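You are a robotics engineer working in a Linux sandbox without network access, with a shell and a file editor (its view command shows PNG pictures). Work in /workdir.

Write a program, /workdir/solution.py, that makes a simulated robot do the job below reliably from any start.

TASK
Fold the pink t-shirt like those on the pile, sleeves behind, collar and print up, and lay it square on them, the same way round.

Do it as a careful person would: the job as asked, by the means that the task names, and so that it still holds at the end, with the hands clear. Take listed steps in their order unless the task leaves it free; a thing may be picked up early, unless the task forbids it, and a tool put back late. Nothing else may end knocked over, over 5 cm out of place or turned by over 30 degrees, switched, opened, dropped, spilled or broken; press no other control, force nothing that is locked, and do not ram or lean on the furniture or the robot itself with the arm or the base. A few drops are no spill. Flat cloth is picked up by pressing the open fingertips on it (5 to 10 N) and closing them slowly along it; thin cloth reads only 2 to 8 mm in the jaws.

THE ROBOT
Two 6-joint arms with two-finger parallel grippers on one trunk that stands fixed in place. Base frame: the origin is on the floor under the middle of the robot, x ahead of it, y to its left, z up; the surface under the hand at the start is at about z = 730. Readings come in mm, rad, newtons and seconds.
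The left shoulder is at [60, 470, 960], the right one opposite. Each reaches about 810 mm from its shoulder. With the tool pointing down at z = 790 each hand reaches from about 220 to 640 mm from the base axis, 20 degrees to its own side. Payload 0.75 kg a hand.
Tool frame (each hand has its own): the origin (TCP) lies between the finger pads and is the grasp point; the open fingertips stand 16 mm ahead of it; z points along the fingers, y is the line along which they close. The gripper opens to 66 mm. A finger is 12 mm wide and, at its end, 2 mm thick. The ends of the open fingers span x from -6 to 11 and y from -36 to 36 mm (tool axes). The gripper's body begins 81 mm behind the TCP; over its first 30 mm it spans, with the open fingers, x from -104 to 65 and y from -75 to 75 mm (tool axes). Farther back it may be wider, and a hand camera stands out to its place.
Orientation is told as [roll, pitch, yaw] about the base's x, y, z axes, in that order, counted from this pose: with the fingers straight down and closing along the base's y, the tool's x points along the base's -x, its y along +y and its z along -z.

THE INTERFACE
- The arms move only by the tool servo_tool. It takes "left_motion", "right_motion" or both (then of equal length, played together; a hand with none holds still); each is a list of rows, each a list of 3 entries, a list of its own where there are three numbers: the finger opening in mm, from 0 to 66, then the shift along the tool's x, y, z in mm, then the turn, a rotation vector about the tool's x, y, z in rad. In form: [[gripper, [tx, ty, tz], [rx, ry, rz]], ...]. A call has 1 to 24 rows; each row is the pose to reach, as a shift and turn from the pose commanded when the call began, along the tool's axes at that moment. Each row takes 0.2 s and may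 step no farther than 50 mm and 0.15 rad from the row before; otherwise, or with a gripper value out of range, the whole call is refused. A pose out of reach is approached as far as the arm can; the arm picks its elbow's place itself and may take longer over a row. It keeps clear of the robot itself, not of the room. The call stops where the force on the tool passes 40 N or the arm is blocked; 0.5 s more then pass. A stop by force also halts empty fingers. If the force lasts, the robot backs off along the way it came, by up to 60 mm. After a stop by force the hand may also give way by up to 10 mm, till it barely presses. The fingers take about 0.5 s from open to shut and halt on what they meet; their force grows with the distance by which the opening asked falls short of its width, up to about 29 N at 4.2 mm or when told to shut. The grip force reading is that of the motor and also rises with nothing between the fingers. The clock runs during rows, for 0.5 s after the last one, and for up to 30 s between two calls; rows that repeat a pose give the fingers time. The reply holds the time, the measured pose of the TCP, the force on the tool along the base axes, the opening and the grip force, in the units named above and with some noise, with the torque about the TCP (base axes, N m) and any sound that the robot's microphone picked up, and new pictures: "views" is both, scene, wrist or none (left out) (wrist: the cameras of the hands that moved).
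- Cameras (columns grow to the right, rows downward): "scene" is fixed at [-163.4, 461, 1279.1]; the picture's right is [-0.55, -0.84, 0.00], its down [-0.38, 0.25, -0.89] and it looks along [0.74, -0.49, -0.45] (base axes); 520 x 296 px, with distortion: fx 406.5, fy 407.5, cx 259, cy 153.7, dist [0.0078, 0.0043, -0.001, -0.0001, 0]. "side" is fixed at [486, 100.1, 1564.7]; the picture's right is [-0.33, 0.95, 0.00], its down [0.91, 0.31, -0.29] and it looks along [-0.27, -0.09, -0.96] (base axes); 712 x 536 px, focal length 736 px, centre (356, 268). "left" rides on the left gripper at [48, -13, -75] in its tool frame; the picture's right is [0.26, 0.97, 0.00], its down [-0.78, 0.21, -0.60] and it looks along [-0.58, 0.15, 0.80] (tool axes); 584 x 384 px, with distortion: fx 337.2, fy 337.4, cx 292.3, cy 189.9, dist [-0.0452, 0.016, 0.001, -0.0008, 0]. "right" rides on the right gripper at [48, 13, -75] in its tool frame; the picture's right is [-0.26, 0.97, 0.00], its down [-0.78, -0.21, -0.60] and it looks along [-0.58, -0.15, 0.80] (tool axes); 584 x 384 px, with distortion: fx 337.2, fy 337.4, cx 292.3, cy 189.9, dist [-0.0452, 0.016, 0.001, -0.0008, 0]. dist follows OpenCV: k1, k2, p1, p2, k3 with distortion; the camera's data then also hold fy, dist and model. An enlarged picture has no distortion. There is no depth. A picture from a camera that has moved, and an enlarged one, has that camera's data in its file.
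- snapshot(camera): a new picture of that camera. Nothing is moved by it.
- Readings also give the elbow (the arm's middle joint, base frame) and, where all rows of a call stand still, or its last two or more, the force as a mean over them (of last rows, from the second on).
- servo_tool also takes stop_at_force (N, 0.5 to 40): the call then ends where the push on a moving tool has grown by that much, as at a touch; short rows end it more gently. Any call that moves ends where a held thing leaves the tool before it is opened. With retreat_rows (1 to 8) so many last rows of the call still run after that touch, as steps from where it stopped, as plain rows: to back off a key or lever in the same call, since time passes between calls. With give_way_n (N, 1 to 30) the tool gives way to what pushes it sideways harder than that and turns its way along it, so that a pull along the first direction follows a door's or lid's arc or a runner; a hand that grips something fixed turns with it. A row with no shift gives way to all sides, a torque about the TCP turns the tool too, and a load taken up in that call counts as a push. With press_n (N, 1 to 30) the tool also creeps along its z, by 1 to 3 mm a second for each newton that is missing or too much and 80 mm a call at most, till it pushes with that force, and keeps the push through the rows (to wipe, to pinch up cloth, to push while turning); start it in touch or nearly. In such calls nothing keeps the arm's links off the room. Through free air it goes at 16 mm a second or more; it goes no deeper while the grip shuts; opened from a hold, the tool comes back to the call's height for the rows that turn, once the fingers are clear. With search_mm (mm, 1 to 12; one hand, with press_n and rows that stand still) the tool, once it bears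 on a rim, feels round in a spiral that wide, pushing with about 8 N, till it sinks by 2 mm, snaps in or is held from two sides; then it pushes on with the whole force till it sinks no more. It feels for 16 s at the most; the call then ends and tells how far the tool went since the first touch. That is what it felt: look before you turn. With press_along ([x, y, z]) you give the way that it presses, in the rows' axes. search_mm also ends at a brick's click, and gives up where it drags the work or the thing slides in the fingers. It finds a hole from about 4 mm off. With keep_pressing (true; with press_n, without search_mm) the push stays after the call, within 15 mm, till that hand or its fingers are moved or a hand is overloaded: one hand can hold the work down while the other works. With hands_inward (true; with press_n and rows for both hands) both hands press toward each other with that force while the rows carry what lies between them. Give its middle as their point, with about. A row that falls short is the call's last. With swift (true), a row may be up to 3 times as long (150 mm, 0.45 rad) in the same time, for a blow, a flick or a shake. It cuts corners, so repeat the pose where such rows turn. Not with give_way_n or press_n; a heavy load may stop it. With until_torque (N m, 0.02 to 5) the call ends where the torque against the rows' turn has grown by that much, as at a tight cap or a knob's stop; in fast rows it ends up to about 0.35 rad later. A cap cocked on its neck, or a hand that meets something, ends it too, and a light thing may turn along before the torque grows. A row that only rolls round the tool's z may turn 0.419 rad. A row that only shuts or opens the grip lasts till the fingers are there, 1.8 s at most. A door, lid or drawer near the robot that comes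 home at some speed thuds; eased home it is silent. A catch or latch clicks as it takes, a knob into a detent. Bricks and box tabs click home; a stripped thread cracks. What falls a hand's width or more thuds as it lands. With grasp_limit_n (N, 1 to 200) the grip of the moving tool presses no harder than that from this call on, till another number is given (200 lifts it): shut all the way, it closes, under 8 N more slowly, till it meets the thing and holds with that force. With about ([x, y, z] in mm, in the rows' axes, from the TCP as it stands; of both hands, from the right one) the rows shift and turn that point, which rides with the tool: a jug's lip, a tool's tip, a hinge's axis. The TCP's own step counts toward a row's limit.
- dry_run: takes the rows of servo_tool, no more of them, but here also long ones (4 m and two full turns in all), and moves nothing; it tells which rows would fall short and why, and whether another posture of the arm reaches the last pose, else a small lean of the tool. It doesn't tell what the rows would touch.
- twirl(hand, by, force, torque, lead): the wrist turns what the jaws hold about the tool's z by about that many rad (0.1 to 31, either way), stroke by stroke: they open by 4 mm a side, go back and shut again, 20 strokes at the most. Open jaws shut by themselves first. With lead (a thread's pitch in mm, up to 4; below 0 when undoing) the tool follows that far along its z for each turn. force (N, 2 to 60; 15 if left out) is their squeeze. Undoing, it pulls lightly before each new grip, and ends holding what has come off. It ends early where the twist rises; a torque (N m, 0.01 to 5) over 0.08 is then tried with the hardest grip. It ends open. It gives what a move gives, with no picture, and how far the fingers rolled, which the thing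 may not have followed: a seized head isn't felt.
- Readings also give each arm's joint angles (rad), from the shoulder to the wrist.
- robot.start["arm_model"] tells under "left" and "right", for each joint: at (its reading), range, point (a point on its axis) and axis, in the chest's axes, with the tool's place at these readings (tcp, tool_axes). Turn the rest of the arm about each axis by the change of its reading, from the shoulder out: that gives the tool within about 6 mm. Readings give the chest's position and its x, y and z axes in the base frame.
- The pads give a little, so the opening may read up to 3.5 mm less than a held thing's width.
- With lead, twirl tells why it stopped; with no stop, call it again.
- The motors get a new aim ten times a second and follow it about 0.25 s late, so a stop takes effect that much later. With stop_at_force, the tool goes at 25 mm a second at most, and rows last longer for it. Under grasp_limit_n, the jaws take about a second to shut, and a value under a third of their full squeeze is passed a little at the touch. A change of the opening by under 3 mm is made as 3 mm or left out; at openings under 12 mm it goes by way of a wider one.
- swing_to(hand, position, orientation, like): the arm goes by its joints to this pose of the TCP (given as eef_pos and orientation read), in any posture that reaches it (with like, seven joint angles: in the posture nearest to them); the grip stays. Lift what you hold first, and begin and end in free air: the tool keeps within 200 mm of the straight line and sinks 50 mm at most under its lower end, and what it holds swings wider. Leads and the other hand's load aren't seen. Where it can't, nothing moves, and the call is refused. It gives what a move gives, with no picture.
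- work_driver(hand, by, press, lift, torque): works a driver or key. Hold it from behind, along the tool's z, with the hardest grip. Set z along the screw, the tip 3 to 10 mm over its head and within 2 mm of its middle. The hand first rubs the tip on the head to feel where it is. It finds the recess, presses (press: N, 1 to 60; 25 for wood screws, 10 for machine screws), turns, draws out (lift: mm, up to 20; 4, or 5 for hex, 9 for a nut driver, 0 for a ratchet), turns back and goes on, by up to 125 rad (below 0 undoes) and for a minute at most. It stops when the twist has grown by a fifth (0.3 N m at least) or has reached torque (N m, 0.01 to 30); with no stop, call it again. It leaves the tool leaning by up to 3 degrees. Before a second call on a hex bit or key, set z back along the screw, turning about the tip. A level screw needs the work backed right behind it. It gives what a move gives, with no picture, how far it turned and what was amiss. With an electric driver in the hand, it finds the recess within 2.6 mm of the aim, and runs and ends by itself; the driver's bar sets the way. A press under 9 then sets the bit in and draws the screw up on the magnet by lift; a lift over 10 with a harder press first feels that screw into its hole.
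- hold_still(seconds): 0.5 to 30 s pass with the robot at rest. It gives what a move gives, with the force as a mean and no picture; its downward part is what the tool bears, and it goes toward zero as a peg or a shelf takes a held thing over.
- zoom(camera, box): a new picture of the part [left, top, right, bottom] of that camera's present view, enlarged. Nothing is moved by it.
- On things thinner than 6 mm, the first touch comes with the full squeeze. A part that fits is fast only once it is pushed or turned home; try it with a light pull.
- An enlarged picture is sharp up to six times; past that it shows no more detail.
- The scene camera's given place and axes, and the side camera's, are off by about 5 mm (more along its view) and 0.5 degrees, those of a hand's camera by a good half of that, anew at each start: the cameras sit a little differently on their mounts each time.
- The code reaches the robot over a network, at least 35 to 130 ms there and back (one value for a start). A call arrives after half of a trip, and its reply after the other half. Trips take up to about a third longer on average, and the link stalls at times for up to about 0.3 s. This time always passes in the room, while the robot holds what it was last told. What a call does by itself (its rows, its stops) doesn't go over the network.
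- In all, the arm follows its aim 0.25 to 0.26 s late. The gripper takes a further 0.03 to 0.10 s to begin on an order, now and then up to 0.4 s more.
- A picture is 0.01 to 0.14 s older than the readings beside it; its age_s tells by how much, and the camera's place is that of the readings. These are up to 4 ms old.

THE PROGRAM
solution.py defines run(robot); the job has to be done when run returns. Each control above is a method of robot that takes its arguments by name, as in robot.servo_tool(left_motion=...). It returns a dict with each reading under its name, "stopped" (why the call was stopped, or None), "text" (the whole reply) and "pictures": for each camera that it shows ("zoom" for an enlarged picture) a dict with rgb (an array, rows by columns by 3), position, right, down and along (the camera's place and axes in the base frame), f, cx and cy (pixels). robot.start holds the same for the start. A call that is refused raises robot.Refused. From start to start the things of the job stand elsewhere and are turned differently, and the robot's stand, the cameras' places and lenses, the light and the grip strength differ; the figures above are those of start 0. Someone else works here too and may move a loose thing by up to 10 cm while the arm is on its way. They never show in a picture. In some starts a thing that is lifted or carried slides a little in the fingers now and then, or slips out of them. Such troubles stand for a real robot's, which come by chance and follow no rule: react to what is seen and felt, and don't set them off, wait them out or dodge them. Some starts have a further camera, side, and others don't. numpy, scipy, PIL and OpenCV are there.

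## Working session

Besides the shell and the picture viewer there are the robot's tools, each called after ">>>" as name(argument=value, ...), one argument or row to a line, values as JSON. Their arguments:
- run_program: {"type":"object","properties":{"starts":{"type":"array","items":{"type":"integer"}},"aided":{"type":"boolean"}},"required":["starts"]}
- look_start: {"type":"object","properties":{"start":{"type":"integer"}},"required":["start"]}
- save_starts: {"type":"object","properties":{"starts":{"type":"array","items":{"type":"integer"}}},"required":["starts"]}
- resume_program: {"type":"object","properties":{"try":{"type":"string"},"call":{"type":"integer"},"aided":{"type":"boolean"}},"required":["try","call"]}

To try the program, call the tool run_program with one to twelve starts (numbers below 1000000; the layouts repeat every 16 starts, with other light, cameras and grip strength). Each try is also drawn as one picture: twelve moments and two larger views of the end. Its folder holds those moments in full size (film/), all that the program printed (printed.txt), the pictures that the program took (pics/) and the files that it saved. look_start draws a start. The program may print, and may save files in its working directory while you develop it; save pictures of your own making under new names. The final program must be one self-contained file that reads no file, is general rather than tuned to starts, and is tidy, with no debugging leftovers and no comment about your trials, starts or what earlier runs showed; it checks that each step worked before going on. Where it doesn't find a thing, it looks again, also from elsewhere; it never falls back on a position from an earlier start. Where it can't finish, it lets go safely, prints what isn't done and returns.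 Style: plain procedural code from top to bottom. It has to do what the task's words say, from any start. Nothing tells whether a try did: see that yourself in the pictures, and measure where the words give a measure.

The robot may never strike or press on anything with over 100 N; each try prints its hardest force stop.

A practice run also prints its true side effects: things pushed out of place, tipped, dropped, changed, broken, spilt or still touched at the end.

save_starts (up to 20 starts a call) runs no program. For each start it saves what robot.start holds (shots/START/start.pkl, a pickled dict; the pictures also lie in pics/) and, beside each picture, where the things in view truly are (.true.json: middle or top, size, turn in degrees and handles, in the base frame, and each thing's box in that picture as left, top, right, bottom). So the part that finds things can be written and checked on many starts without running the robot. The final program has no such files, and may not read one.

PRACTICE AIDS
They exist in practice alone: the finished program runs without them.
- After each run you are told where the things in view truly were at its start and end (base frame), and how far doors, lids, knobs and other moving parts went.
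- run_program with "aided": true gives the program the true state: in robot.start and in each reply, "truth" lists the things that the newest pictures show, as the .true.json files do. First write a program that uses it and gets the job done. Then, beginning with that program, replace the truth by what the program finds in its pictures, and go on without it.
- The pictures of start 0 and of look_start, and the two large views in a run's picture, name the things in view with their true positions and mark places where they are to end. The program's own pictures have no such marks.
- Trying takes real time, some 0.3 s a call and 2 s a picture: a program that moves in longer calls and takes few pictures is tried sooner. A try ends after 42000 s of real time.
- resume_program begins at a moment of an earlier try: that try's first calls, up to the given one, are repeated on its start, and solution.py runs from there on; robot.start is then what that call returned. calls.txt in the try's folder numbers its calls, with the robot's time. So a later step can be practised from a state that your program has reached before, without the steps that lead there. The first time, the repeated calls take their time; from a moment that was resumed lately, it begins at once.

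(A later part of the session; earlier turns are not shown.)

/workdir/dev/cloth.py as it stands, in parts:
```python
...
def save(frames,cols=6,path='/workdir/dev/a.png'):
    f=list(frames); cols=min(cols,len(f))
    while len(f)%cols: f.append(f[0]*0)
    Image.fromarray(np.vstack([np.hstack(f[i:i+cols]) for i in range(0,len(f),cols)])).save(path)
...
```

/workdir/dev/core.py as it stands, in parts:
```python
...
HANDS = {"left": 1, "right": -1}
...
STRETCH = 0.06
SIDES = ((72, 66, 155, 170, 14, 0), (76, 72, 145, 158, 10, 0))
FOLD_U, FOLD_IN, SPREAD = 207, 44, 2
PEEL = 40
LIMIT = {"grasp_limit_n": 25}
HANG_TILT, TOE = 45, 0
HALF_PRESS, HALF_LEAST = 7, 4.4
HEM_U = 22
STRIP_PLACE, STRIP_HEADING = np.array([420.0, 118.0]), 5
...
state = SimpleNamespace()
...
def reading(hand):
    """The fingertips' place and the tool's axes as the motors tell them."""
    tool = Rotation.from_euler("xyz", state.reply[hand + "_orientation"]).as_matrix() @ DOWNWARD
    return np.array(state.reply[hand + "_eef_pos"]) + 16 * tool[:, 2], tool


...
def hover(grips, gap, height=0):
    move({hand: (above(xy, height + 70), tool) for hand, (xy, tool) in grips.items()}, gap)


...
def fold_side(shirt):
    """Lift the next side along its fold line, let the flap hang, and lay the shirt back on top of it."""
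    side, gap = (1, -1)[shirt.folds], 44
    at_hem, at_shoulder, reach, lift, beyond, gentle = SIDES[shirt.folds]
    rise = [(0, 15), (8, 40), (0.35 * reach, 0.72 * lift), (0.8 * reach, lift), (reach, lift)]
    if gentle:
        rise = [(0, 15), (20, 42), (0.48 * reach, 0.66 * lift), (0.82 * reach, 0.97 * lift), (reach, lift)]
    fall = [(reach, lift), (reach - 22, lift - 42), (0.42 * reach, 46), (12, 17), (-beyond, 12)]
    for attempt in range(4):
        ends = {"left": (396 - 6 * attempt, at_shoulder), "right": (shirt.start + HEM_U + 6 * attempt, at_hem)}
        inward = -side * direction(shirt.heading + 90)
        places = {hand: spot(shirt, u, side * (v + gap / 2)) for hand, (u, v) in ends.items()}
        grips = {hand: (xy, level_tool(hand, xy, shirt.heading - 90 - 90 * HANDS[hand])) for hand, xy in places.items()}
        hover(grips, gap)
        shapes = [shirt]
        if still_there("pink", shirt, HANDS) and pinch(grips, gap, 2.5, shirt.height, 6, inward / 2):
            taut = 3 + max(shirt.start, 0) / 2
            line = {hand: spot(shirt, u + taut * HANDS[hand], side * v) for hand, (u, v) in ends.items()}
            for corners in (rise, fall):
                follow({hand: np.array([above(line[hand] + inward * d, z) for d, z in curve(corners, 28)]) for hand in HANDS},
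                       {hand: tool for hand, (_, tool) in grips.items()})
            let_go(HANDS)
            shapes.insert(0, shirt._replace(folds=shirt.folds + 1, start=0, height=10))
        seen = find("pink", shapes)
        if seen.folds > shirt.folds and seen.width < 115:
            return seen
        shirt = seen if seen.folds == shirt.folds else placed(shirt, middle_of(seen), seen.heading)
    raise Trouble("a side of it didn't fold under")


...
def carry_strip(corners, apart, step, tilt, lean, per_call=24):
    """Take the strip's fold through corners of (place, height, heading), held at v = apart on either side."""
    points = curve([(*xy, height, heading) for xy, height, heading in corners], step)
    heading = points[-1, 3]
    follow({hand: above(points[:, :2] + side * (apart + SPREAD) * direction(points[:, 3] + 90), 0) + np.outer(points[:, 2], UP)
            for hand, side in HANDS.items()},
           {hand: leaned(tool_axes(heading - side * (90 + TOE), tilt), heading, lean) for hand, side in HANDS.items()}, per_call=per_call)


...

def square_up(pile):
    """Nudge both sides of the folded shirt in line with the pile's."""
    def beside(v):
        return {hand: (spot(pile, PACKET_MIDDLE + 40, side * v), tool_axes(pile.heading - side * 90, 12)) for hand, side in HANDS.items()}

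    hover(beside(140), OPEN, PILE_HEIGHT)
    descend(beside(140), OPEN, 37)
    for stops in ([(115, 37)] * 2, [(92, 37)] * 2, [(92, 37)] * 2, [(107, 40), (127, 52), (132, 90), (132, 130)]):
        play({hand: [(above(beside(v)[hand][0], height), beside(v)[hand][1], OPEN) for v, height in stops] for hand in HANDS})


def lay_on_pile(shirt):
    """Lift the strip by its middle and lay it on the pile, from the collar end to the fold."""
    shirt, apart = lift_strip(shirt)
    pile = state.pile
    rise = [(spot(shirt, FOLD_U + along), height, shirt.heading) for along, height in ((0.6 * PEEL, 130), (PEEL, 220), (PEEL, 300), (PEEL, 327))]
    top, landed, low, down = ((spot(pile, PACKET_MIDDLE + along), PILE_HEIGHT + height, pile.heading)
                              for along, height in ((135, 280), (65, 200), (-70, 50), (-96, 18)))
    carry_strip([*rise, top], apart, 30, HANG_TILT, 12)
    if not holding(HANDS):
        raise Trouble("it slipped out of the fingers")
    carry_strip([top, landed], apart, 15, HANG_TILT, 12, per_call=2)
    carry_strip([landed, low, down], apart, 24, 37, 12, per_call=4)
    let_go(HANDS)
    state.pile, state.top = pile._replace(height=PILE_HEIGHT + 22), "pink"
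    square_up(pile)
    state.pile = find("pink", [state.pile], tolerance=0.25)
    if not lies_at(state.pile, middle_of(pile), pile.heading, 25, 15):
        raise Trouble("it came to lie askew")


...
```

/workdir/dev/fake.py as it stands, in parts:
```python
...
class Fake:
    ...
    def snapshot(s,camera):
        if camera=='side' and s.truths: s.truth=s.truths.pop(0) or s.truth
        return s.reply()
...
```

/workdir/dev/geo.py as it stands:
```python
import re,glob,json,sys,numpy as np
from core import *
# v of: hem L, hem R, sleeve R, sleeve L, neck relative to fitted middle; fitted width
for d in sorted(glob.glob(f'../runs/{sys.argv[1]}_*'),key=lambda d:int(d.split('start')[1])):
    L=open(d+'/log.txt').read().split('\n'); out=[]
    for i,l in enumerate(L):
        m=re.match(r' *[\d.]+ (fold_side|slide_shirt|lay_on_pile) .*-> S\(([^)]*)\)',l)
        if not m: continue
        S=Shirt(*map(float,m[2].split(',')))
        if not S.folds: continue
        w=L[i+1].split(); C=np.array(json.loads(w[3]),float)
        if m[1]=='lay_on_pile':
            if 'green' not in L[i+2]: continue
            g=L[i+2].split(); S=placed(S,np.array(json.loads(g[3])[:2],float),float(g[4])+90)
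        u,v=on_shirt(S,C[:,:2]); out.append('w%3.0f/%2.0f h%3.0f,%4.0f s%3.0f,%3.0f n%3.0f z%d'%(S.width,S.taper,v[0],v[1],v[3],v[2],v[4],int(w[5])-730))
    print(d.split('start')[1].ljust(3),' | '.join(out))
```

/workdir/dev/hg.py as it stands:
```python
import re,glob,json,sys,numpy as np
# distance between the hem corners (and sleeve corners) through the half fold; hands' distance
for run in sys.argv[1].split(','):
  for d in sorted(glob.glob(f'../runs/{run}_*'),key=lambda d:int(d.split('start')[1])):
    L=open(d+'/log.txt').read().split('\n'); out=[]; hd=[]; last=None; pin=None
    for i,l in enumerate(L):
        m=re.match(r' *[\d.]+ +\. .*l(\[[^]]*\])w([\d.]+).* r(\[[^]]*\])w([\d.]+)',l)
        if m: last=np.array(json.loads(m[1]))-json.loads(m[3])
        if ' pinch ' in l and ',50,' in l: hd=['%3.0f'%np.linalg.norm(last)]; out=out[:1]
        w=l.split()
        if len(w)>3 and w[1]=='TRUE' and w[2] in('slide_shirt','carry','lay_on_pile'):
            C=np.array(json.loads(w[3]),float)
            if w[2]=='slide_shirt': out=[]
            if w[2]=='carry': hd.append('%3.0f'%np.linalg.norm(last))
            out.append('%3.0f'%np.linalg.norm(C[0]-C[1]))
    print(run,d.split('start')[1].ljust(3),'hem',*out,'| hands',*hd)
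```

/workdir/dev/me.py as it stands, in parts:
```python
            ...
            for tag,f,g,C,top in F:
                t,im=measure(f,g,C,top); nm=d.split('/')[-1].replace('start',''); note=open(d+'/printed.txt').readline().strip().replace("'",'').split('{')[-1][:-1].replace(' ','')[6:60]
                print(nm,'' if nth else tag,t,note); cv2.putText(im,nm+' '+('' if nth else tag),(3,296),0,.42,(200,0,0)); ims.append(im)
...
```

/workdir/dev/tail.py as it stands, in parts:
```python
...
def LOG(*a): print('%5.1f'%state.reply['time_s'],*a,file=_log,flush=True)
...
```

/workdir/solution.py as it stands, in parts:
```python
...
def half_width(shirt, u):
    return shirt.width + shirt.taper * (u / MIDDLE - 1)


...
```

```bash
cd /workdir/dev; python geo.py 023 | cut -c1-120; echo; python geo.py 017 | cut -c1-120; grep -c "half_width(shirt, u), -6" ../runs/023_start14/solution.py ../runs/017_start16/solution.py; grep -n "^HEM_LINE\|^SIDE_LIFT\|^HEM_U" ../runs/017_start16/solution.py; python me.py 023 | cut -c1-120
```

```text
14  w 79/-4 h 48,-169 s-41,-254 n -8 z24 | w 90/-4 h 58, -33 s-42, 35 n  6 z32 | w 95/-4 h 68, -31 s-39, 40 n  4 z27
17  w 82/-7 h 45,-174 s-46,-259 n-10 z28 | w 82/-13 h 47, -44 s-61, 25 n 12 z34 | w 79/-2 h 22, -23 s-58, 24 n  8 z34 | 
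18  w 83/-1 h 41,-169 s-35,-258 n -7 z25 | w 91/-4 h 46, -45 s-33, 34 n  5 z33 | w 91/ 5 h 31, -38 s-33, 34 n -5 z30 | w
19  w 81/-4 h 35,-175 s-48,-264 n-18 z25 | w 90/-1 h 35, -37 s-49, 34 n-10 z29 | w 93/-1 h 37, -33 s-45, 39 n -8 z27 | w
21  w 73/-7 h 45,-177 s-29,-260 n-11 z28 | w 86/-3 h 51, -35 s-35, 32 n -4 z31 | w 86/ 4 h 20, -32 s-38, 25 n-11 z26 | w
22  w 79/ 6 h 24,-173 s-34,-259 n -9 z24 | w 91/ 1 h 35, -47 s-49, 46 n -4 z24 | w 92/ 1 h 38, -41 s-42, 53 n  2 z23 | w
23  w 79/ 2 h 46,-173 s-45,-265 n-19 z24 | w 89/-3 h 50, -51 s-46, 45 n-15 z28 | w 86/ 3 h 26, -28 s-40, 47 n-12 z29 | w
24  w 81/-5 h 49,-173 s-48,-261 n-14 z25 | w 92/-6 h 47, -48 s-44, 44 n -7 z28 | w 92/-2 h 40, -40 s-39, 49 n -3 z26 | w
25  w 82/-0 h 22,-180 s 52,-261 n-11 z22 | w 90/-5 h 32, -56 s 54, 41 n -7 z27 | w 86/ 2 h 26, -34 s 57, 46 n -3 z27 | w
27  w 71/-8 h 45,-176 s-49,-261 n-16 z27 | w 75/-12 h 57, -29 s-54, 14 n 14 z37 | w 74/-0 h 46,  -3 s-50, 13 n 13 z30 | 
28  w 73/-9 h 46,-167 s-48,-258 n-16 z28 | w 80/-8 h 48, -35 s-56, 35 n 18 z33 | w 78/ 4 h 21, -19 s-62, 26 n  6 z31 | w
29  w 79/-5 h 35,-174 s-51,-259 n-13 z25 | w 91/-2 h 41, -50 s-58, 29 n -1 z32 | w 89/ 6 h 26, -33 s-52, 35 n  1 z28 | w

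16  w 77/-0 h 36,-167 s-35,-253 n -4 z25 | w 87/-6 h 45, -37 s-32, 51 n  3 z31 | w 83/ 3 h 15, -31 s-37, 38 n -3 z30 | w
17  w 80/ 5 h 84,-171 s-49,-259 n -6 z26 | w 90/ 1 h 94, -56 s-55, 43 n -4 z28 | w 88/ 7 h 68, -47 s-56, 42 n -6 z32 | w
18  w 80/-2 h 50,-169 s-36,-256 n -3 z26 | w 91/-5 h 53, -35 s-38, 26 n  3 z33 | w 94/-1 h 44, -31 s-40, 25 n -6 z31 | w
20  w 78/-5 h 35,-170 s 20,-257 n-13 z29 | w 90/-1 h 35, -47 s 24, 44 n -4 z31 | w 90/-1 h 26, -42 s 25, 44 n  2 z31 | w
22  w 79/ 1 h 47,-172 s-34,-258 n-12 z24 | w 93/-3 h 47, -48 s-46, 50 n -3 z25 | w 94/-4 h 47, -42 s-43, 54 n -0 z23 | w
24  w 80/-2 h 57,-170 s-51,-261 n-14 z27 | w 89/-5 h 51, -56 s-54, 48 n -7 z31 | w 88/-0 h 33, -39 s-52, 47 n -6 z25 | w
25  w 81/ 2 h 29,-177 s-40,-261 n-15 z24 | w 90/-5 h 37, -55 s-52, 42 n -5 z29 | w 87/ 1 h 27, -38 s-49, 46 n -1 z28 | w
26  w 81/-2 h 59,-172 s -6,-255 n -9 z26 | w 90/-3 h 64, -41 s -1, 32 n  6 z34 | w 89/ 2 h 33, -35 s -4, 30 n  3 z32 | w
27  w 74/-3 h 34,-177 s-51,-260 n-13 z27 | w 77/-16 h 43, -37 s-48, 21 n 17 z39 | w 77/ 6 h 18,  -9 s-45, 22 n  8 z35 | 
28  w 73/-4 h 62,-171 s 62,-258 n-12 z39 | w 88/ 0 h 68, -29 s 69, 49 n  0 z35 | w 86/ 9 h 35, -13 s 65, 45 n -7 z31 | w
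29  w 75/-8 h 30,-177 s-53,-259 n-11 z26 | w 89/-4 h 36, -50 s-52, 30 n  5 z32 | w 90/ 2 h 30, -38 s-46, 34 n  4 z29 | w
31  w 80/-5 h 38,-175 s-45,-264 n-20 z26 | w 89/-6 h 45, -51 s-47, 36 n -8 z31 | w 90/-2 h 37, -43 s-39, 42 n -5 z29 | w
../runs/023_start14/solution.py:0
../runs/017_start16/solution.py:0
47:HEM_LINE, SHOULDER_LINE = 81, 74
48:SIDE_LIFT, SIDE_REACH = 158, 145
52:HEM_U = 28
023_14  size 243x237 w 193/209/243 edges L+40 R+14 N +8 F +0 out 26,10 fill 0.80 neck 106, -6 h41 N:38,SPREAD:-4
023_17  size 206x241 w 164/180/204 edges L+10 R +8 N +6 F +6 out 18, 8 fill 0.82 neck 104, 10 h43 N:41,SPREAD:1
023_18  size 224x235 w 198/204/224 edges L+20 R+14 N +8 F -2 out 14, 6 fill 0.85 neck  97,-11 h50 N:41,SPREAD:1
023_19  size 207x232 w 184/192/206 edges L +6 R+12 N +6 F -2 out  8, 4 fill 0.87 neck  98,-12 h42 N:41,SPREAD:1
023_21  size 206x228 w 174/189/205 edges L+12 R +4 N -4 F +2 out 12, 5 fill 0.86 neck  99,  1 h42 N:47,SPREAD:0
023_22  size 194x234 w 183/188/193 edges L -6 R+10 N +8 F -4 out  2, 4 fill 0.89 neck  94,-25 h42 CUT N:47,SPREAD:0
023_23  size 202x245 w 170/189/200 edges L +2 R+10 N+18 F -2 out  5,10 fill 0.85 neck  98,-23 h44 N:38,SPREAD:-4
023_24  size 193x229 w 178/183/192 edges L -4 R +8 N -2 F +2 out  3, 7 fill 0.86 neck  92,-15 h50 N:47,SPREAD:0
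023_25  size 220x244 w 167/192/220 edges L+10 R+20 N+16 F -0 out 15,15 fill 0.80 neck 102,-23 h49 N:38,SPREAD:-4
023_27  size 151x243 w 136/142/151 edges L-10 R-28 N +8 F +6 out  4, 5 fill 0.86 neck 108, 10 h55 N:38,SPREAD:-4
023_28  size 209x233 w 165/184/209 edges L+20 R +0 N +2 F +2 out 18, 8 fill 0.80 neck 100,  9 h44 N:47,SPREAD:0
023_29  size 207x242 w 187/191/201 edges L+12 R +6 N+12 F +0 out  6,10 fill 0.86 neck 110, -7 h39 N:41,SPREAD:1
```

```bash
cd /workdir/dev; python - <<'E'
s=open('core.py').read()
def rep(a,b):
    global s
    assert s.count(a)==1,(s.count(a),a); s=s.replace(a,b)
rep('heading - side * (90 + TOE)','heading - side * 90'); rep('HANG_TILT, TOE = 45, 0','HANG_TILT, LOW_TILT, END_TILT = 50, 50, 37')
rep('SIDES = ((72, 66, 155, 170, 14, 0), (76, 72, 145, 158, 10, 0))','SIDES = ((76, 72, 148, 163, 16), (80, 75, 145, 158, 8))')
rep(', beyond, gentle = SIDES',', beyond = SIDES')
rep('''    if gentle:
        rise = [(0, 15), (20, 42), (0.48 * reach, 0.66 * lift), (0.82 * reach, 0.97 * lift), (reach, lift)]
''','')
rep('FOLD_U, FOLD_IN, SPREAD = 207, 44, 2','FOLD_U, FOLD_IN, SPREAD = 212, 44, 2')
rep('(-70, 50), (-96, 18)','(-50, 72), (-93, 18)')
rep('''    carry_strip([landed, low, down], apart, 24, 37, 12, per_call=4)
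''','''    carry_strip([landed, low], apart, 24, LOW_TILT, 12, per_call=4)
    carry_strip([low, down], apart, 18, END_TILT, 12, per_call=3)
''')
a=s.index('def square_up(pile):'); b=s.index('def lay_on_pile(shirt):')
s=s[:a]+s[a:b].replace('OPEN','gap').replace('PACKET_MIDDLE + 40','PACKET_MIDDLE + 45').replace('    hover(beside','    gap = 46\n    hover(beside')+s[b:]
rep('taut = 3 + max(shirt.start, 0) / 2','taut = TAUT + max(shirt.start, 0) / 2'); rep('HEM_U = 22','HEM_U, TAUT = 22, 0')
open('core.py','w').write(s)
E
cat > v4.py <<'E'
def ex():
    f=carry_strip
    def g(corners,*a,**k):
        f(corners,*a,**k)
        if len(corners)>3:
            for c in ('left','right','scene'): state.robot.snapshot(camera=c)
            LOG('TOP',[[np.round(x,4).tolist() for x in reading(h)] for h in HANDS])
    globals()['carry_strip']=g
EXTRA=[ex]
def T(a,b,c): return dict(HANG_TILT=a,LOW_TILT=b,END_TILT=c)
VA=[T(45,45,37),T(52,52,37),T(52,52,52),T(57,44,37)]
VARIANTS={L:VA[k] for k,L in zip((0,1,2,3,0,3,1,2,3,0,1,2),(14,1,2,3,5,6,7,8,9,11,12,13))}
E
cat core.py tail.py v4.py > ../solution.py; sed -i "s/.replace(' ','')\[6:60\]/.replace(' ','').replace('_TILT','')[:44]/" me.py; python fk.py 0 12
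```

```text
0 (438, -336) -9 pushes [([433, -338], -5, 19, -95)] t 154 calls 91
    lay_on_pile.lift_strip t13 gap 33
    lay_on_pile.carry_strip t14 gap 43
    lay_on_pile.let_go t2 gap 43
    lay_on_pile.square_up t8 gap 21
    lay_on_pile.find t2 gap 99
12 (540, -391) -25 pushes [([518, -412], 1, 21, -88), ([552, -413], -6, 7, -6)] t 168 calls 99
    lay_on_pile.lift_strip t13 gap 33
    lay_on_pile.carry_strip t14 gap 43
    lay_on_pile.let_go t2 gap 43
    lay_on_pile.square_up t8 gap 21
    lay_on_pile.find t2 gap 99
```

>>> run_program(
  starts=[14,17,18,19,21,22,23,24,25,27,28,29],
  aided=true,
)

```text
start 14: the program ran to its end; ended at 173 s after 160 calls; force stops 0; side effects: none; picture: runs/028_start14/film.png
truly, at the start (base frame, mm): stencilled pink t-shirt middle [449.0, -34.0, 732.0], its own corners (two of the hem, then the upper outer ends) [[225.0, 142.0, 732.0], [211.0, -191.0, 732.0], [553.0, -291.0, 733.0], [574.0, 213.0, 733.0]], the middle of its top edge [652.0, -43.0, 732.0], 100% lying open; folded green t-shirt middle [383.0, -454.0, 761.0], turned -99.0 degrees; folded yellow t-shirt middle [393.0, -457.0, 740.0], turned -101.0 degrees
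truly, at the end (base frame, mm): stencilled pink t-shirt middle [385.0, -443.0, 789.0], its own corners (two of the hem, then the upper outer ends) [[457.0, -422.0, 778.0], [444.0, -489.0, 774.0], [452.0, -450.0, 779.0], [410.0, -445.0, 777.0]], the middle of its top edge [495.0, -461.0, 773.0], 27% lying open; folded green t-shirt middle [403.0, -445.0, 761.0], turned -98.0 degrees; folded yellow t-shirt middle [414.0, -450.0, 740.0], turned -102.0 degrees
L 14 {'HANG_TILT': 45, 'LOW_TILT': 45, 'END_TILT': 37}
t 172.8

start 17: the program ran to its end; ended at 186 s after 160 calls; force stops 0; side effects: none; picture: runs/028_start17/film.png
truly, at the start (base frame, mm): stencilled pink t-shirt middle [463.0, 142.0, 732.0], its own corners (two of the hem, then the upper outer ends) [[226.0, 301.0, 732.0], [237.0, -32.0, 732.0], [586.0, -106.0, 733.0], [569.0, 398.0, 733.0]], the middle of its top edge [666.0, 149.0, 732.0], 100% lying open; folded green t-shirt middle [475.0, -314.0, 761.0], turned -61.0 degrees; folded yellow t-shirt middle [481.0, -309.0, 740.0], turned -64.0 degrees
truly, at the end (base frame, mm): stencilled pink t-shirt middle [464.0, -307.0, 788.0], its own corners (two of the hem, then the upper outer ends) [[479.0, -213.0, 776.0], [557.0, -301.0, 774.0], [483.0, -245.0, 790.0], [498.0, -304.0, 777.0]], the middle of its top edge [562.0, -260.0, 773.0], 28% lying open; folded green t-shirt middle [481.0, -302.0, 761.0], turned -58.0 degrees; folded yellow t-shirt middle [487.0, -296.0, 740.0], turned -61.0 degrees; shut orange tin middle [358.0, -608.0, 740.0], turned -110.0 degrees; shut purple tin middle [300.0, -670.0, 740.0], turned -78.0 degrees; shut green tin middle [407.0, -675.0, 740.0], turned -85.0 degrees
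L 1 {'HANG_TILT': 52, 'LOW_TILT': 52, 'END_TILT': 37}
t 185.6

start 18: the program ran to its end; ended at 193 s after 174 calls; force stops 0; side effects: none; picture: runs/028_start18/film.png
truly, at the start (base frame, mm): stencilled pink t-shirt middle [446.0, -35.0, 732.0], its own corners (two of the hem, then the upper outer ends) [[213.0, 130.0, 732.0], [216.0, -203.0, 732.0], [563.0, -286.0, 733.0], [559.0, 218.0, 733.0]], the middle of its top edge [649.0, -34.0, 732.0], 100% lying open; folded green t-shirt middle [422.0, -545.0, 761.0], turned -60.0 degrees; folded yellow t-shirt middle [428.0, -540.0, 740.0], turned -62.0 degrees
truly, at the end (base frame, mm): stencilled pink t-shirt middle [399.0, -570.0, 787.0], its own corners (two of the hem, then the upper outer ends) [[429.0, -489.0, 783.0], [466.0, -543.0, 777.0], [424.0, -514.0, 793.0], [435.0, -533.0, 779.0]], the middle of its top edge [491.0, -507.0, 773.0], 28% lying open; folded green t-shirt middle [419.0, -559.0, 761.0], turned -48.0 degrees; folded yellow t-shirt middle [422.0, -552.0, 740.0], turned -52.0 degrees
L 2 {'HANG_TILT': 52, 'LOW_TILT': 52, 'END_TILT': 52}
t 193.4

start 19: the program ran to its end; ended at 186 s after 162 calls; force stops 0; side effects: none; picture: runs/028_start19/film.png
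truly, at the start (base frame, mm): stencilled pink t-shirt middle [424.0, 12.0, 732.0], its own corners (two of the hem, then the upper outer ends) [[192.0, 177.0, 732.0], [194.0, -156.0, 732.0], [540.0, -239.0, 733.0], [537.0, 265.0, 733.0]], the middle of its top edge [627.0, 13.0, 732.0], 100% lying open; folded green t-shirt middle [439.0, -445.0, 761.0], turned -109.0 degrees; folded yellow t-shirt middle [449.0, -443.0, 740.0], turned -112.0 degrees
truly, at the end (base frame, mm): stencilled pink t-shirt middle [428.0, -436.0, 787.0], its own corners (two of the hem, then the upper outer ends) [[492.0, -386.0, 781.0], [498.0, -478.0, 775.0], [485.0, -414.0, 781.0], [462.0, -446.0, 777.0]], the middle of its top edge [541.0, -470.0, 773.0], 29% lying open; folded green t-shirt middle [451.0, -449.0, 761.0], turned -103.0 degrees; folded yellow t-shirt middle [461.0, -450.0, 740.0], turned -106.0 degrees; shut orange tin middle [258.0, -708.0, 740.0], turned -110.0 degrees
L 3 {'HANG_TILT': 57, 'LOW_TILT': 44, 'END_TILT': 37}
t 185.9

start 21: the program ran to its end; ended at 213 s after 186 calls; force stops 0; side effects: none; picture: runs/028_start21/film.png
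truly, at the start (base frame, mm): stencilled pink t-shirt middle [497.0, -88.0, 732.0], its own corners (two of the hem, then the upper outer ends) [[298.0, 116.0, 732.0], [240.0, -212.0, 732.0], [567.0, -356.0, 733.0], [653.0, 141.0, 733.0]], the middle of its top edge [697.0, -123.0, 732.0], 100% lying open
truly, at the end (base frame, mm): stencilled pink t-shirt middle [517.0, -539.0, 786.0], its own corners (two of the hem, then the upper outer ends) [[576.0, -481.0, 775.0], [601.0, -537.0, 776.0], [567.0, -499.0, 778.0], [554.0, -528.0, 786.0]], the middle of its top edge [622.0, -498.0, 773.0], 29% lying open; folded green t-shirt middle [534.0, -529.0, 761.0], turned -64.0 degrees; folded yellow t-shirt middle [544.0, -525.0, 740.0], turned -68.0 degrees
L 5 {'HANG_TILT': 45, 'LOW_TILT': 45, 'END_TILT': 37}
t 213.0

start 22: the program ran to its end; ended at 165 s after 157 calls; force stops 0; side effects: none; picture: runs/028_start22/film.png
truly, at the start (base frame, mm): stencilled pink t-shirt middle [465.0, 115.0, 732.0], its own corners (two of the hem, then the upper outer ends) [[226.0, 271.0, 732.0], [242.0, -62.0, 732.0], [592.0, -131.0, 733.0], [568.0, 373.0, 733.0]], the middle of its top edge [668.0, 125.0, 732.0], 100% lying open; folded green t-shirt middle [398.0, -393.0, 761.0], turned -101.0 degrees; folded yellow t-shirt middle [407.0, -395.0, 740.0], turned -104.0 degrees
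truly, at the end (base frame, mm): stencilled pink t-shirt middle [390.0, -381.0, 788.0], its own corners (two of the hem, then the upper outer ends) [[439.0, -358.0, 779.0], [458.0, -418.0, 777.0], [458.0, -369.0, 798.0], [433.0, -358.0, 793.0]], the middle of its top edge [501.0, -407.0, 773.0], 28% lying open; folded green t-shirt middle [411.0, -388.0, 761.0], turned -101.0 degrees; folded yellow t-shirt middle [421.0, -390.0, 740.0], turned -104.0 degrees; shut orange tin middle [308.0, -658.0, 740.0], turned -110.0 degrees
L 6 {'HANG_TILT': 57, 'LOW_TILT': 44, 'END_TILT': 37}
t 164.9

start 23: the program ran to its end; ended at 182 s after 161 calls; force stops 0; side effects: none; picture: runs/028_start23/film.png
truly, at the start (base frame, mm): stencilled pink t-shirt middle [463.0, 129.0, 732.0], its own corners (two of the hem, then the upper outer ends) [[204.0, 248.0, 732.0], [268.0, -79.0, 732.0], [624.0, -96.0, 732.0], [527.0, 399.0, 733.0]], the middle of its top edge [662.0, 169.0, 732.0], 100% lying open; folded green t-shirt middle [440.0, -347.0, 761.0], turned -86.0 degrees; folded yellow t-shirt middle [452.0, -340.0, 740.0], turned -89.0 degrees
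truly, at the end (base frame, mm): stencilled pink t-shirt middle [430.0, -343.0, 788.0], its own corners (two of the hem, then the upper outer ends) [[490.0, -276.0, 775.0], [511.0, -354.0, 778.0], [493.0, -302.0, 784.0], [472.0, -375.0, 794.0]], the middle of its top edge [549.0, -339.0, 777.0], 28% lying open; folded green t-shirt middle [452.0, -340.0, 761.0], turned -84.0 degrees; folded yellow t-shirt middle [465.0, -333.0, 740.0], turned -87.0 degrees; shut orange tin middle [308.0, -608.0, 740.0], turned -110.0 degrees; shut green tin middle [357.0, -675.0, 740.0], turned -85.0 degrees; shut purple tin middle [250.0, -670.0, 740.0], turned -78.0 degrees
L 7 {'HANG_TILT': 52, 'LOW_TILT': 52, 'END_TILT': 37}
t 181.9

start 24: the program ran to its end; ended at 197 s after 179 calls; force stops 0; side effects: none; picture: runs/028_start24/film.png
truly, at the start (base frame, mm): stencilled pink t-shirt middle [417.0, -122.0, 732.0], its own corners (two of the hem, then the upper outer ends) [[180.0, 37.0, 732.0], [191.0, -295.0, 732.0], [540.0, -370.0, 733.0], [522.0, 134.0, 732.0]], the middle of its top edge [620.0, -115.0, 732.0], 100% lying open; folded green t-shirt middle [430.0, -580.0, 761.0], turned -84.0 degrees; folded yellow t-shirt middle [442.0, -571.0, 740.0], turned -87.0 degrees
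truly, at the end (base frame, mm): stencilled pink t-shirt middle [433.0, -571.0, 789.0], its own corners (two of the hem, then the upper outer ends) [[483.0, -541.0, 773.0], [515.0, -594.0, 777.0], [475.0, -525.0, 791.0], [503.0, -599.0, 797.0]], the middle of its top edge [552.0, -570.0, 778.0], 26% lying open; folded green t-shirt middle [449.0, -573.0, 761.0], turned -84.0 degrees; folded yellow t-shirt middle [462.0, -565.0, 740.0], turned -87.0 degrees
L 8 {'HANG_TILT': 52, 'LOW_TILT': 52, 'END_TILT': 52}
t 197.3

start 25: the program ran to its end; ended at 195 s after 169 calls; force stops 0; side effects: none; picture: runs/028_start25/film.png
truly, at the start (base frame, mm): stencilled pink t-shirt middle [440.0, 121.0, 732.0], its own corners (two of the hem, then the upper outer ends) [[242.0, 326.0, 732.0], [183.0, -2.0, 732.0], [508.0, -148.0, 733.0], [598.0, 349.0, 733.0]], the middle of its top edge [640.0, 85.0, 732.0], 100% lying open; folded green t-shirt middle [495.0, -423.0, 761.0], turned -115.0 degrees; folded yellow t-shirt middle [504.0, -419.0, 740.0], turned -118.0 degrees
truly, at the end (base frame, mm): stencilled pink t-shirt middle [484.0, -421.0, 789.0], its own corners (two of the hem, then the upper outer ends) [[565.0, -401.0, 776.0], [532.0, -450.0, 776.0], [536.0, -393.0, 799.0], [519.0, -448.0, 789.0]], the middle of its top edge [576.0, -449.0, 774.0], 26% lying open; folded green t-shirt middle [504.0, -424.0, 761.0], turned -97.0 degrees; folded yellow t-shirt middle [515.0, -429.0, 740.0], turned -100.0 degrees; shut orange tin middle [308.0, -658.0, 740.0], turned -110.0 degrees
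L 9 {'HANG_TILT': 57, 'LOW_TILT': 44, 'END_TILT': 37}
t 194.5

start 27: the program ran to its end; ended at 205 s after 175 calls; force stops 0; side effects: none; picture: runs/028_start27/film.png
truly, at the start (base frame, mm): stencilled pink t-shirt middle [464.0, -64.0, 732.0], its own corners (two of the hem, then the upper outer ends) [[233.0, 103.0, 732.0], [232.0, -230.0, 732.0], [578.0, -317.0, 733.0], [579.0, 188.0, 733.0]], the middle of its top edge [667.0, -64.0, 732.0], 100% lying open
truly, at the end (base frame, mm): stencilled pink t-shirt middle [444.0, -521.0, 785.0], its own corners (two of the hem, then the upper outer ends) [[513.0, -452.0, 774.0], [515.0, -582.0, 775.0], [487.0, -516.0, 777.0], [476.0, -519.0, 778.0]], the middle of its top edge [566.0, -526.0, 773.0], 31% lying open; folded green t-shirt middle [458.0, -517.0, 761.0], turned -91.0 degrees; folded yellow t-shirt middle [468.0, -514.0, 740.0], turned -92.0 degrees
L 11 {'HANG_TILT': 45, 'LOW_TILT': 45, 'END_TILT': 37}
t 205.0

start 28: the program ran to its end; ended at 196 s after 177 calls; force stops 0; side effects: none; picture: runs/028_start28/film.png
truly, at the start (base frame, mm): stencilled pink t-shirt middle [481.0, 138.0, 732.0], its own corners (two of the hem, then the upper outer ends) [[270.0, 330.0, 732.0], [232.0, -1.0, 732.0], [567.0, -125.0, 733.0], [623.0, 376.0, 733.0]], the middle of its top edge [683.0, 116.0, 732.0], 100% lying open
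truly, at the end (base frame, mm): stencilled pink t-shirt middle [542.0, -392.0, 790.0], its own corners (two of the hem, then the upper outer ends) [[619.0, -372.0, 773.0], [575.0, -412.0, 773.0], [601.0, -370.0, 796.0], [583.0, -422.0, 786.0]], the middle of its top edge [636.0, -429.0, 773.0], 25% lying open; folded green t-shirt middle [559.0, -392.0, 761.0], turned -100.0 degrees; folded yellow t-shirt middle [560.0, -394.0, 740.0], turned -98.0 degrees; shut orange tin middle [358.0, -658.0, 740.0], turned -110.0 degrees
L 12 {'HANG_TILT': 52, 'LOW_TILT': 52, 'END_TILT': 37}
t 196.2

start 29: the program ran to its end; ended at 223 s after 181 calls; force stops 0; side effects: none; picture: runs/028_start29/film.png
truly, at the start (base frame, mm): stencilled pink t-shirt middle [499.0, -105.0, 732.0], its own corners (two of the hem, then the upper outer ends) [[305.0, 104.0, 732.0], [239.0, -223.0, 732.0], [562.0, -375.0, 733.0], [661.0, 120.0, 733.0]], the middle of its top edge [698.0, -145.0, 732.0], 100% lying open; folded green t-shirt middle [475.0, -528.0, 761.0], turned -60.0 degrees; folded yellow t-shirt middle [481.0, -523.0, 740.0], turned -63.0 degrees
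truly, at the end (base frame, mm): stencilled pink t-shirt middle [476.0, -521.0, 790.0], its own corners (two of the hem, then the upper outer ends) [[537.0, -437.0, 773.0], [539.0, -495.0, 776.0], [490.0, -472.0, 796.0], [521.0, -504.0, 791.0]], the middle of its top edge [585.0, -477.0, 783.0], 25% lying open; folded green t-shirt middle [500.0, -523.0, 761.0], turned -62.0 degrees; folded yellow t-shirt middle [507.0, -518.0, 740.0], turned -65.0 degrees
L 13 {'HANG_TILT': 52, 'LOW_TILT': 52, 'END_TILT': 52}
t 223.0
```

```bash
cd /workdir/dev; python geo.py 028 | cut -c1-112; python hg.py 028; rm -f a.png; python me.py 028
```

```text
14  w 80/-5 h 38,-168 s-44,-256 n -9 z24 | w 90/-5 h 45, -52 s-36, 50 n  8 z25 | w 91/-6 h 51, -51 s-28, 51 n  4
17  w 85/-2 h 54,-173 s-48,-259 n-10 z21 | w 86/-7 h 61, -39 s-56, 45 n -1 z30 | w 90/-10 h 44, -41 s-51, 45 n -
18  w 86/ 1 h 41,-170 s-49,-257 n -4 z24 | w 91/-4 h 45, -33 s-50, 32 n -2 z31 | w 94/-1 h 39, -31 s-46, 34 n -9
19  w 84/-4 h 41,-174 s-50,-263 n-12 z23 | w 89/-0 h 37, -35 s-56, 37 n -2 z28 | w 91/-1 h 35, -29 s-51, 41 n -2
21  w 82/ 2 h 22,-172 s-44,-262 n-14 z22 | w 88/ 4 h 23, -49 s-50, 33 n-13 z24 | w 91/-0 h 20, -55 s-56, 27 n-22
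22  w 91/-2 h 60,-173 s 39,-258 n -4 z30 | w 94/-3 h 59, -42 s 39, 43 n -2 z27 | w 94/-5 h 61, -34 s 45, 48 n -1
23  w 88/-5 h 37,-176 s-45,-264 n-13 z21 | w 89/-5 h 36, -41 s-54, 43 n -7 z27 | w 90/-7 h 49, -33 s-47, 49 n -5
24  w 79/-6 h 35,-172 s-62,-268 n-22 z21 | w 85/-5 h 28, -40 s-70, 22 n -4 z30 | w 85/-6 h 30, -32 s-67, 25 n -4
25  w 85/ 0 h 36,-178 s-50,-261 n-10 z21 | w 87/-5 h 38, -51 s-61, 40 n -8 z29 | w 89/-5 h 35, -44 s-57, 45 n -3
27  w 83/-2 h 36,-176 s-58,-260 n -9 z22 | w 90/-3 h 41, -39 s-63, 36 n -4 z27 | w 92/-2 h 37, -34 s-58, 36 n -7
28  w 77/-1 h 36,-170 s-57,-260 n-16 z22 | w 84/-7 h 42, -41 s-63, 28 n  2 z31 | w 85/-8 h 34, -38 s-67, 22 n -8
29  w 87/-6 h 40,-177 s-48,-261 n-13 z23 | w 88/-3 h 34, -55 s-59, 33 n-14 z32 | w 89/-8 h 42, -48 s-54, 35 n-12
028 14  hem 102  88  60  70  72  69  69 | hands  99  98 102  99  99  97
028 17  hem  86  88 101 102 116 114 116 | hands  95  97 102  95  93  96
028 18  hem  71  72  58  62  71  67  64 | hands 104 108 110 103 103 102
028 19  hem  65  63  59  59  91  93  91 | hands 100 102 101  97  99  94
028 21  hem  75  77  49  54  61  62  61 | hands 100  98 102  99  97  96
028 22  hem  95  96  37  55  60  63  62 | hands 109 107 109 106 106 102
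028 23  hem  82  80  71  78  82  82  81 | hands  98  98 103  98  95  97
028 24  hem  62  61  50  62  62  64  62 | hands  94  90  98  88  87  87
028 25  hem  79  77  76  59  61  62  61 | hands  93  94 101  93  96  92
028 27  hem  71  85 100 114 128 131 129 | hands 103 103 111 101 102 100
028 28  hem  72  79  75  65  60  58  59 | hands  89  91  92  88  86  87
028 29  hem  90  85  62  71  54  56  58 | hands 101  95 104  94  97  94
028_14  size 201x220 w 177/191/198 edges L +6 R +6 N -0 F -8 out  5, 7 fill 0.86 neck  93, -3 h40 HANG:45,LOW:45,END:37
028_17  size 212x230 w 193/199/206 edges L+12 R+10 N +6 F -4 out  8, 4 fill 0.87 neck  91, -8 h46 HANG:52,LOW:52,END:37
028_18  size 209x221 w 189/195/202 edges L+12 R +8 N +2 F-10 out  6, 7 fill 0.86 neck  89, -9 h41 HANG:52,LOW:52,END:52
028_19  size 201x226 w 178/191/200 edges L+14 R -2 N +4 F -6 out  9, 2 fill 0.89 neck  92, -1 h51 HANG:57,LOW:44,END:37
028_21  size 215x221 w 178/202/215 edges L+10 R+16 N -4 F -4 out  8, 5 fill 0.85 neck  92,-12 h39 HANG:45,LOW:45,END:37
028_22  size 200x231 w 198/190/198 edges L +4 R +8 N +8 F -6 out  8, 2 fill 0.87 neck  91, -2 h41 HANG:57,LOW:44,END:37
028_23  size 193x237 w 178/182/191 edges L +2 R +2 N+14 F -6 out  4, 5 fill 0.88 neck  95, -9 h42 HANG:52,LOW:52,END:37
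028_24  size 195x223 w 173/182/187 edges L -2 R +8 N -6 F +0 out  8, 8 fill 0.87 neck 102, -7 h44 HANG:52,LOW:52,END:52
028_25  size 194x219 w 183/187/193 edges L -2 R +6 N +6 F-16 out  3, 5 fill 0.89 neck  75,-16 h46 HANG:57,LOW:44,END:37
028_27  size 210x241 w 181/197/210 edges L+18 R +4 N +6 F +6 out 10, 4 fill 0.87 neck 107, -8 h42 HANG:45,LOW:45,END:37
028_28  size 190x220 w 168/177/189 edges L -2 R +4 N -2 F -6 out  7, 6 fill 0.86 neck  82,-22 h47 HANG:52,LOW:52,END:37
028_29  size 192x214 w 175/174/178 edges L+16 R-14 N -0 F-14 out  6,13 fill 0.84 neck  96,  1 h53 HANG:52,LOW:52,END:52
```

View /workdir/dev/a.png

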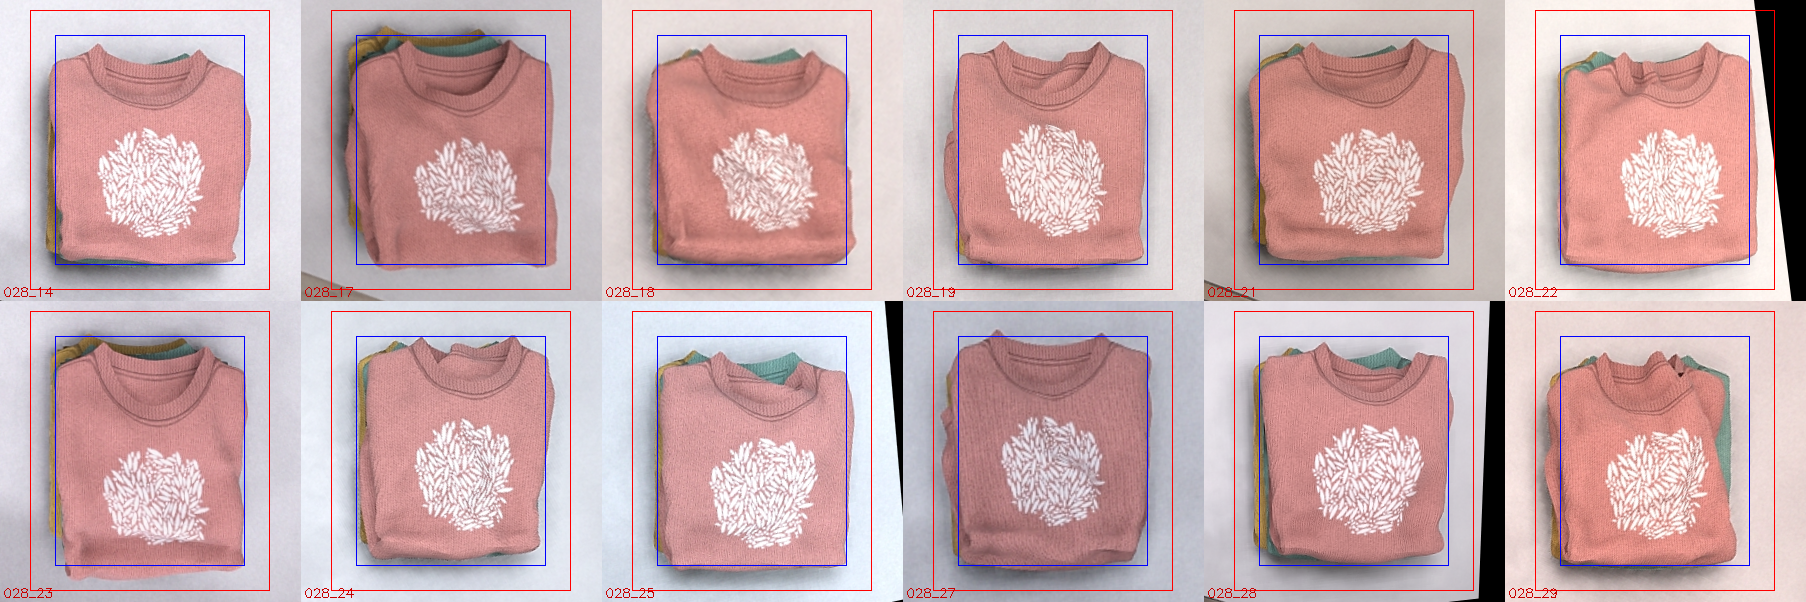

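```bash
cd /workdir/dev; cat > tp.py <<'E'
import glob,sys,json,numpy as np,cv2
from PIL import Image
def top_pics(d):
    fs=sorted(glob.glob(d+'/pics/*.png')); n=lambda f:int(f.split('/')[-1][:3]); c=lambda f:f[:-4].split('_')[-1]
    for i in range(len(fs)-1,3,-1):
        if [c(f) for f in fs[i-3:i+1]]==['side','left','right','scene'] and n(fs[i])-n(fs[i-3])==3: return fs[i-2],fs[i-1],fs[i],fs[i-3]
if __name__=='__main__':
    rows=[]
    for st in sys.argv[2:]:
        P=top_pics(f'../runs/{sys.argv[1]}_start{st}'); ims=[cv2.resize(np.array(Image.open(f).convert('RGB')),(450,296)) for f in P]
        cv2.putText(ims[0],st,(5,25),0,.8,(255,255,0),2); rows.append(np.hstack(ims))
    Image.fromarray(np.vstack(rows)).save('a.png')
E
rm -f a.png; python tp.py 028 21 27 23 29
```

```text
(no output)
```

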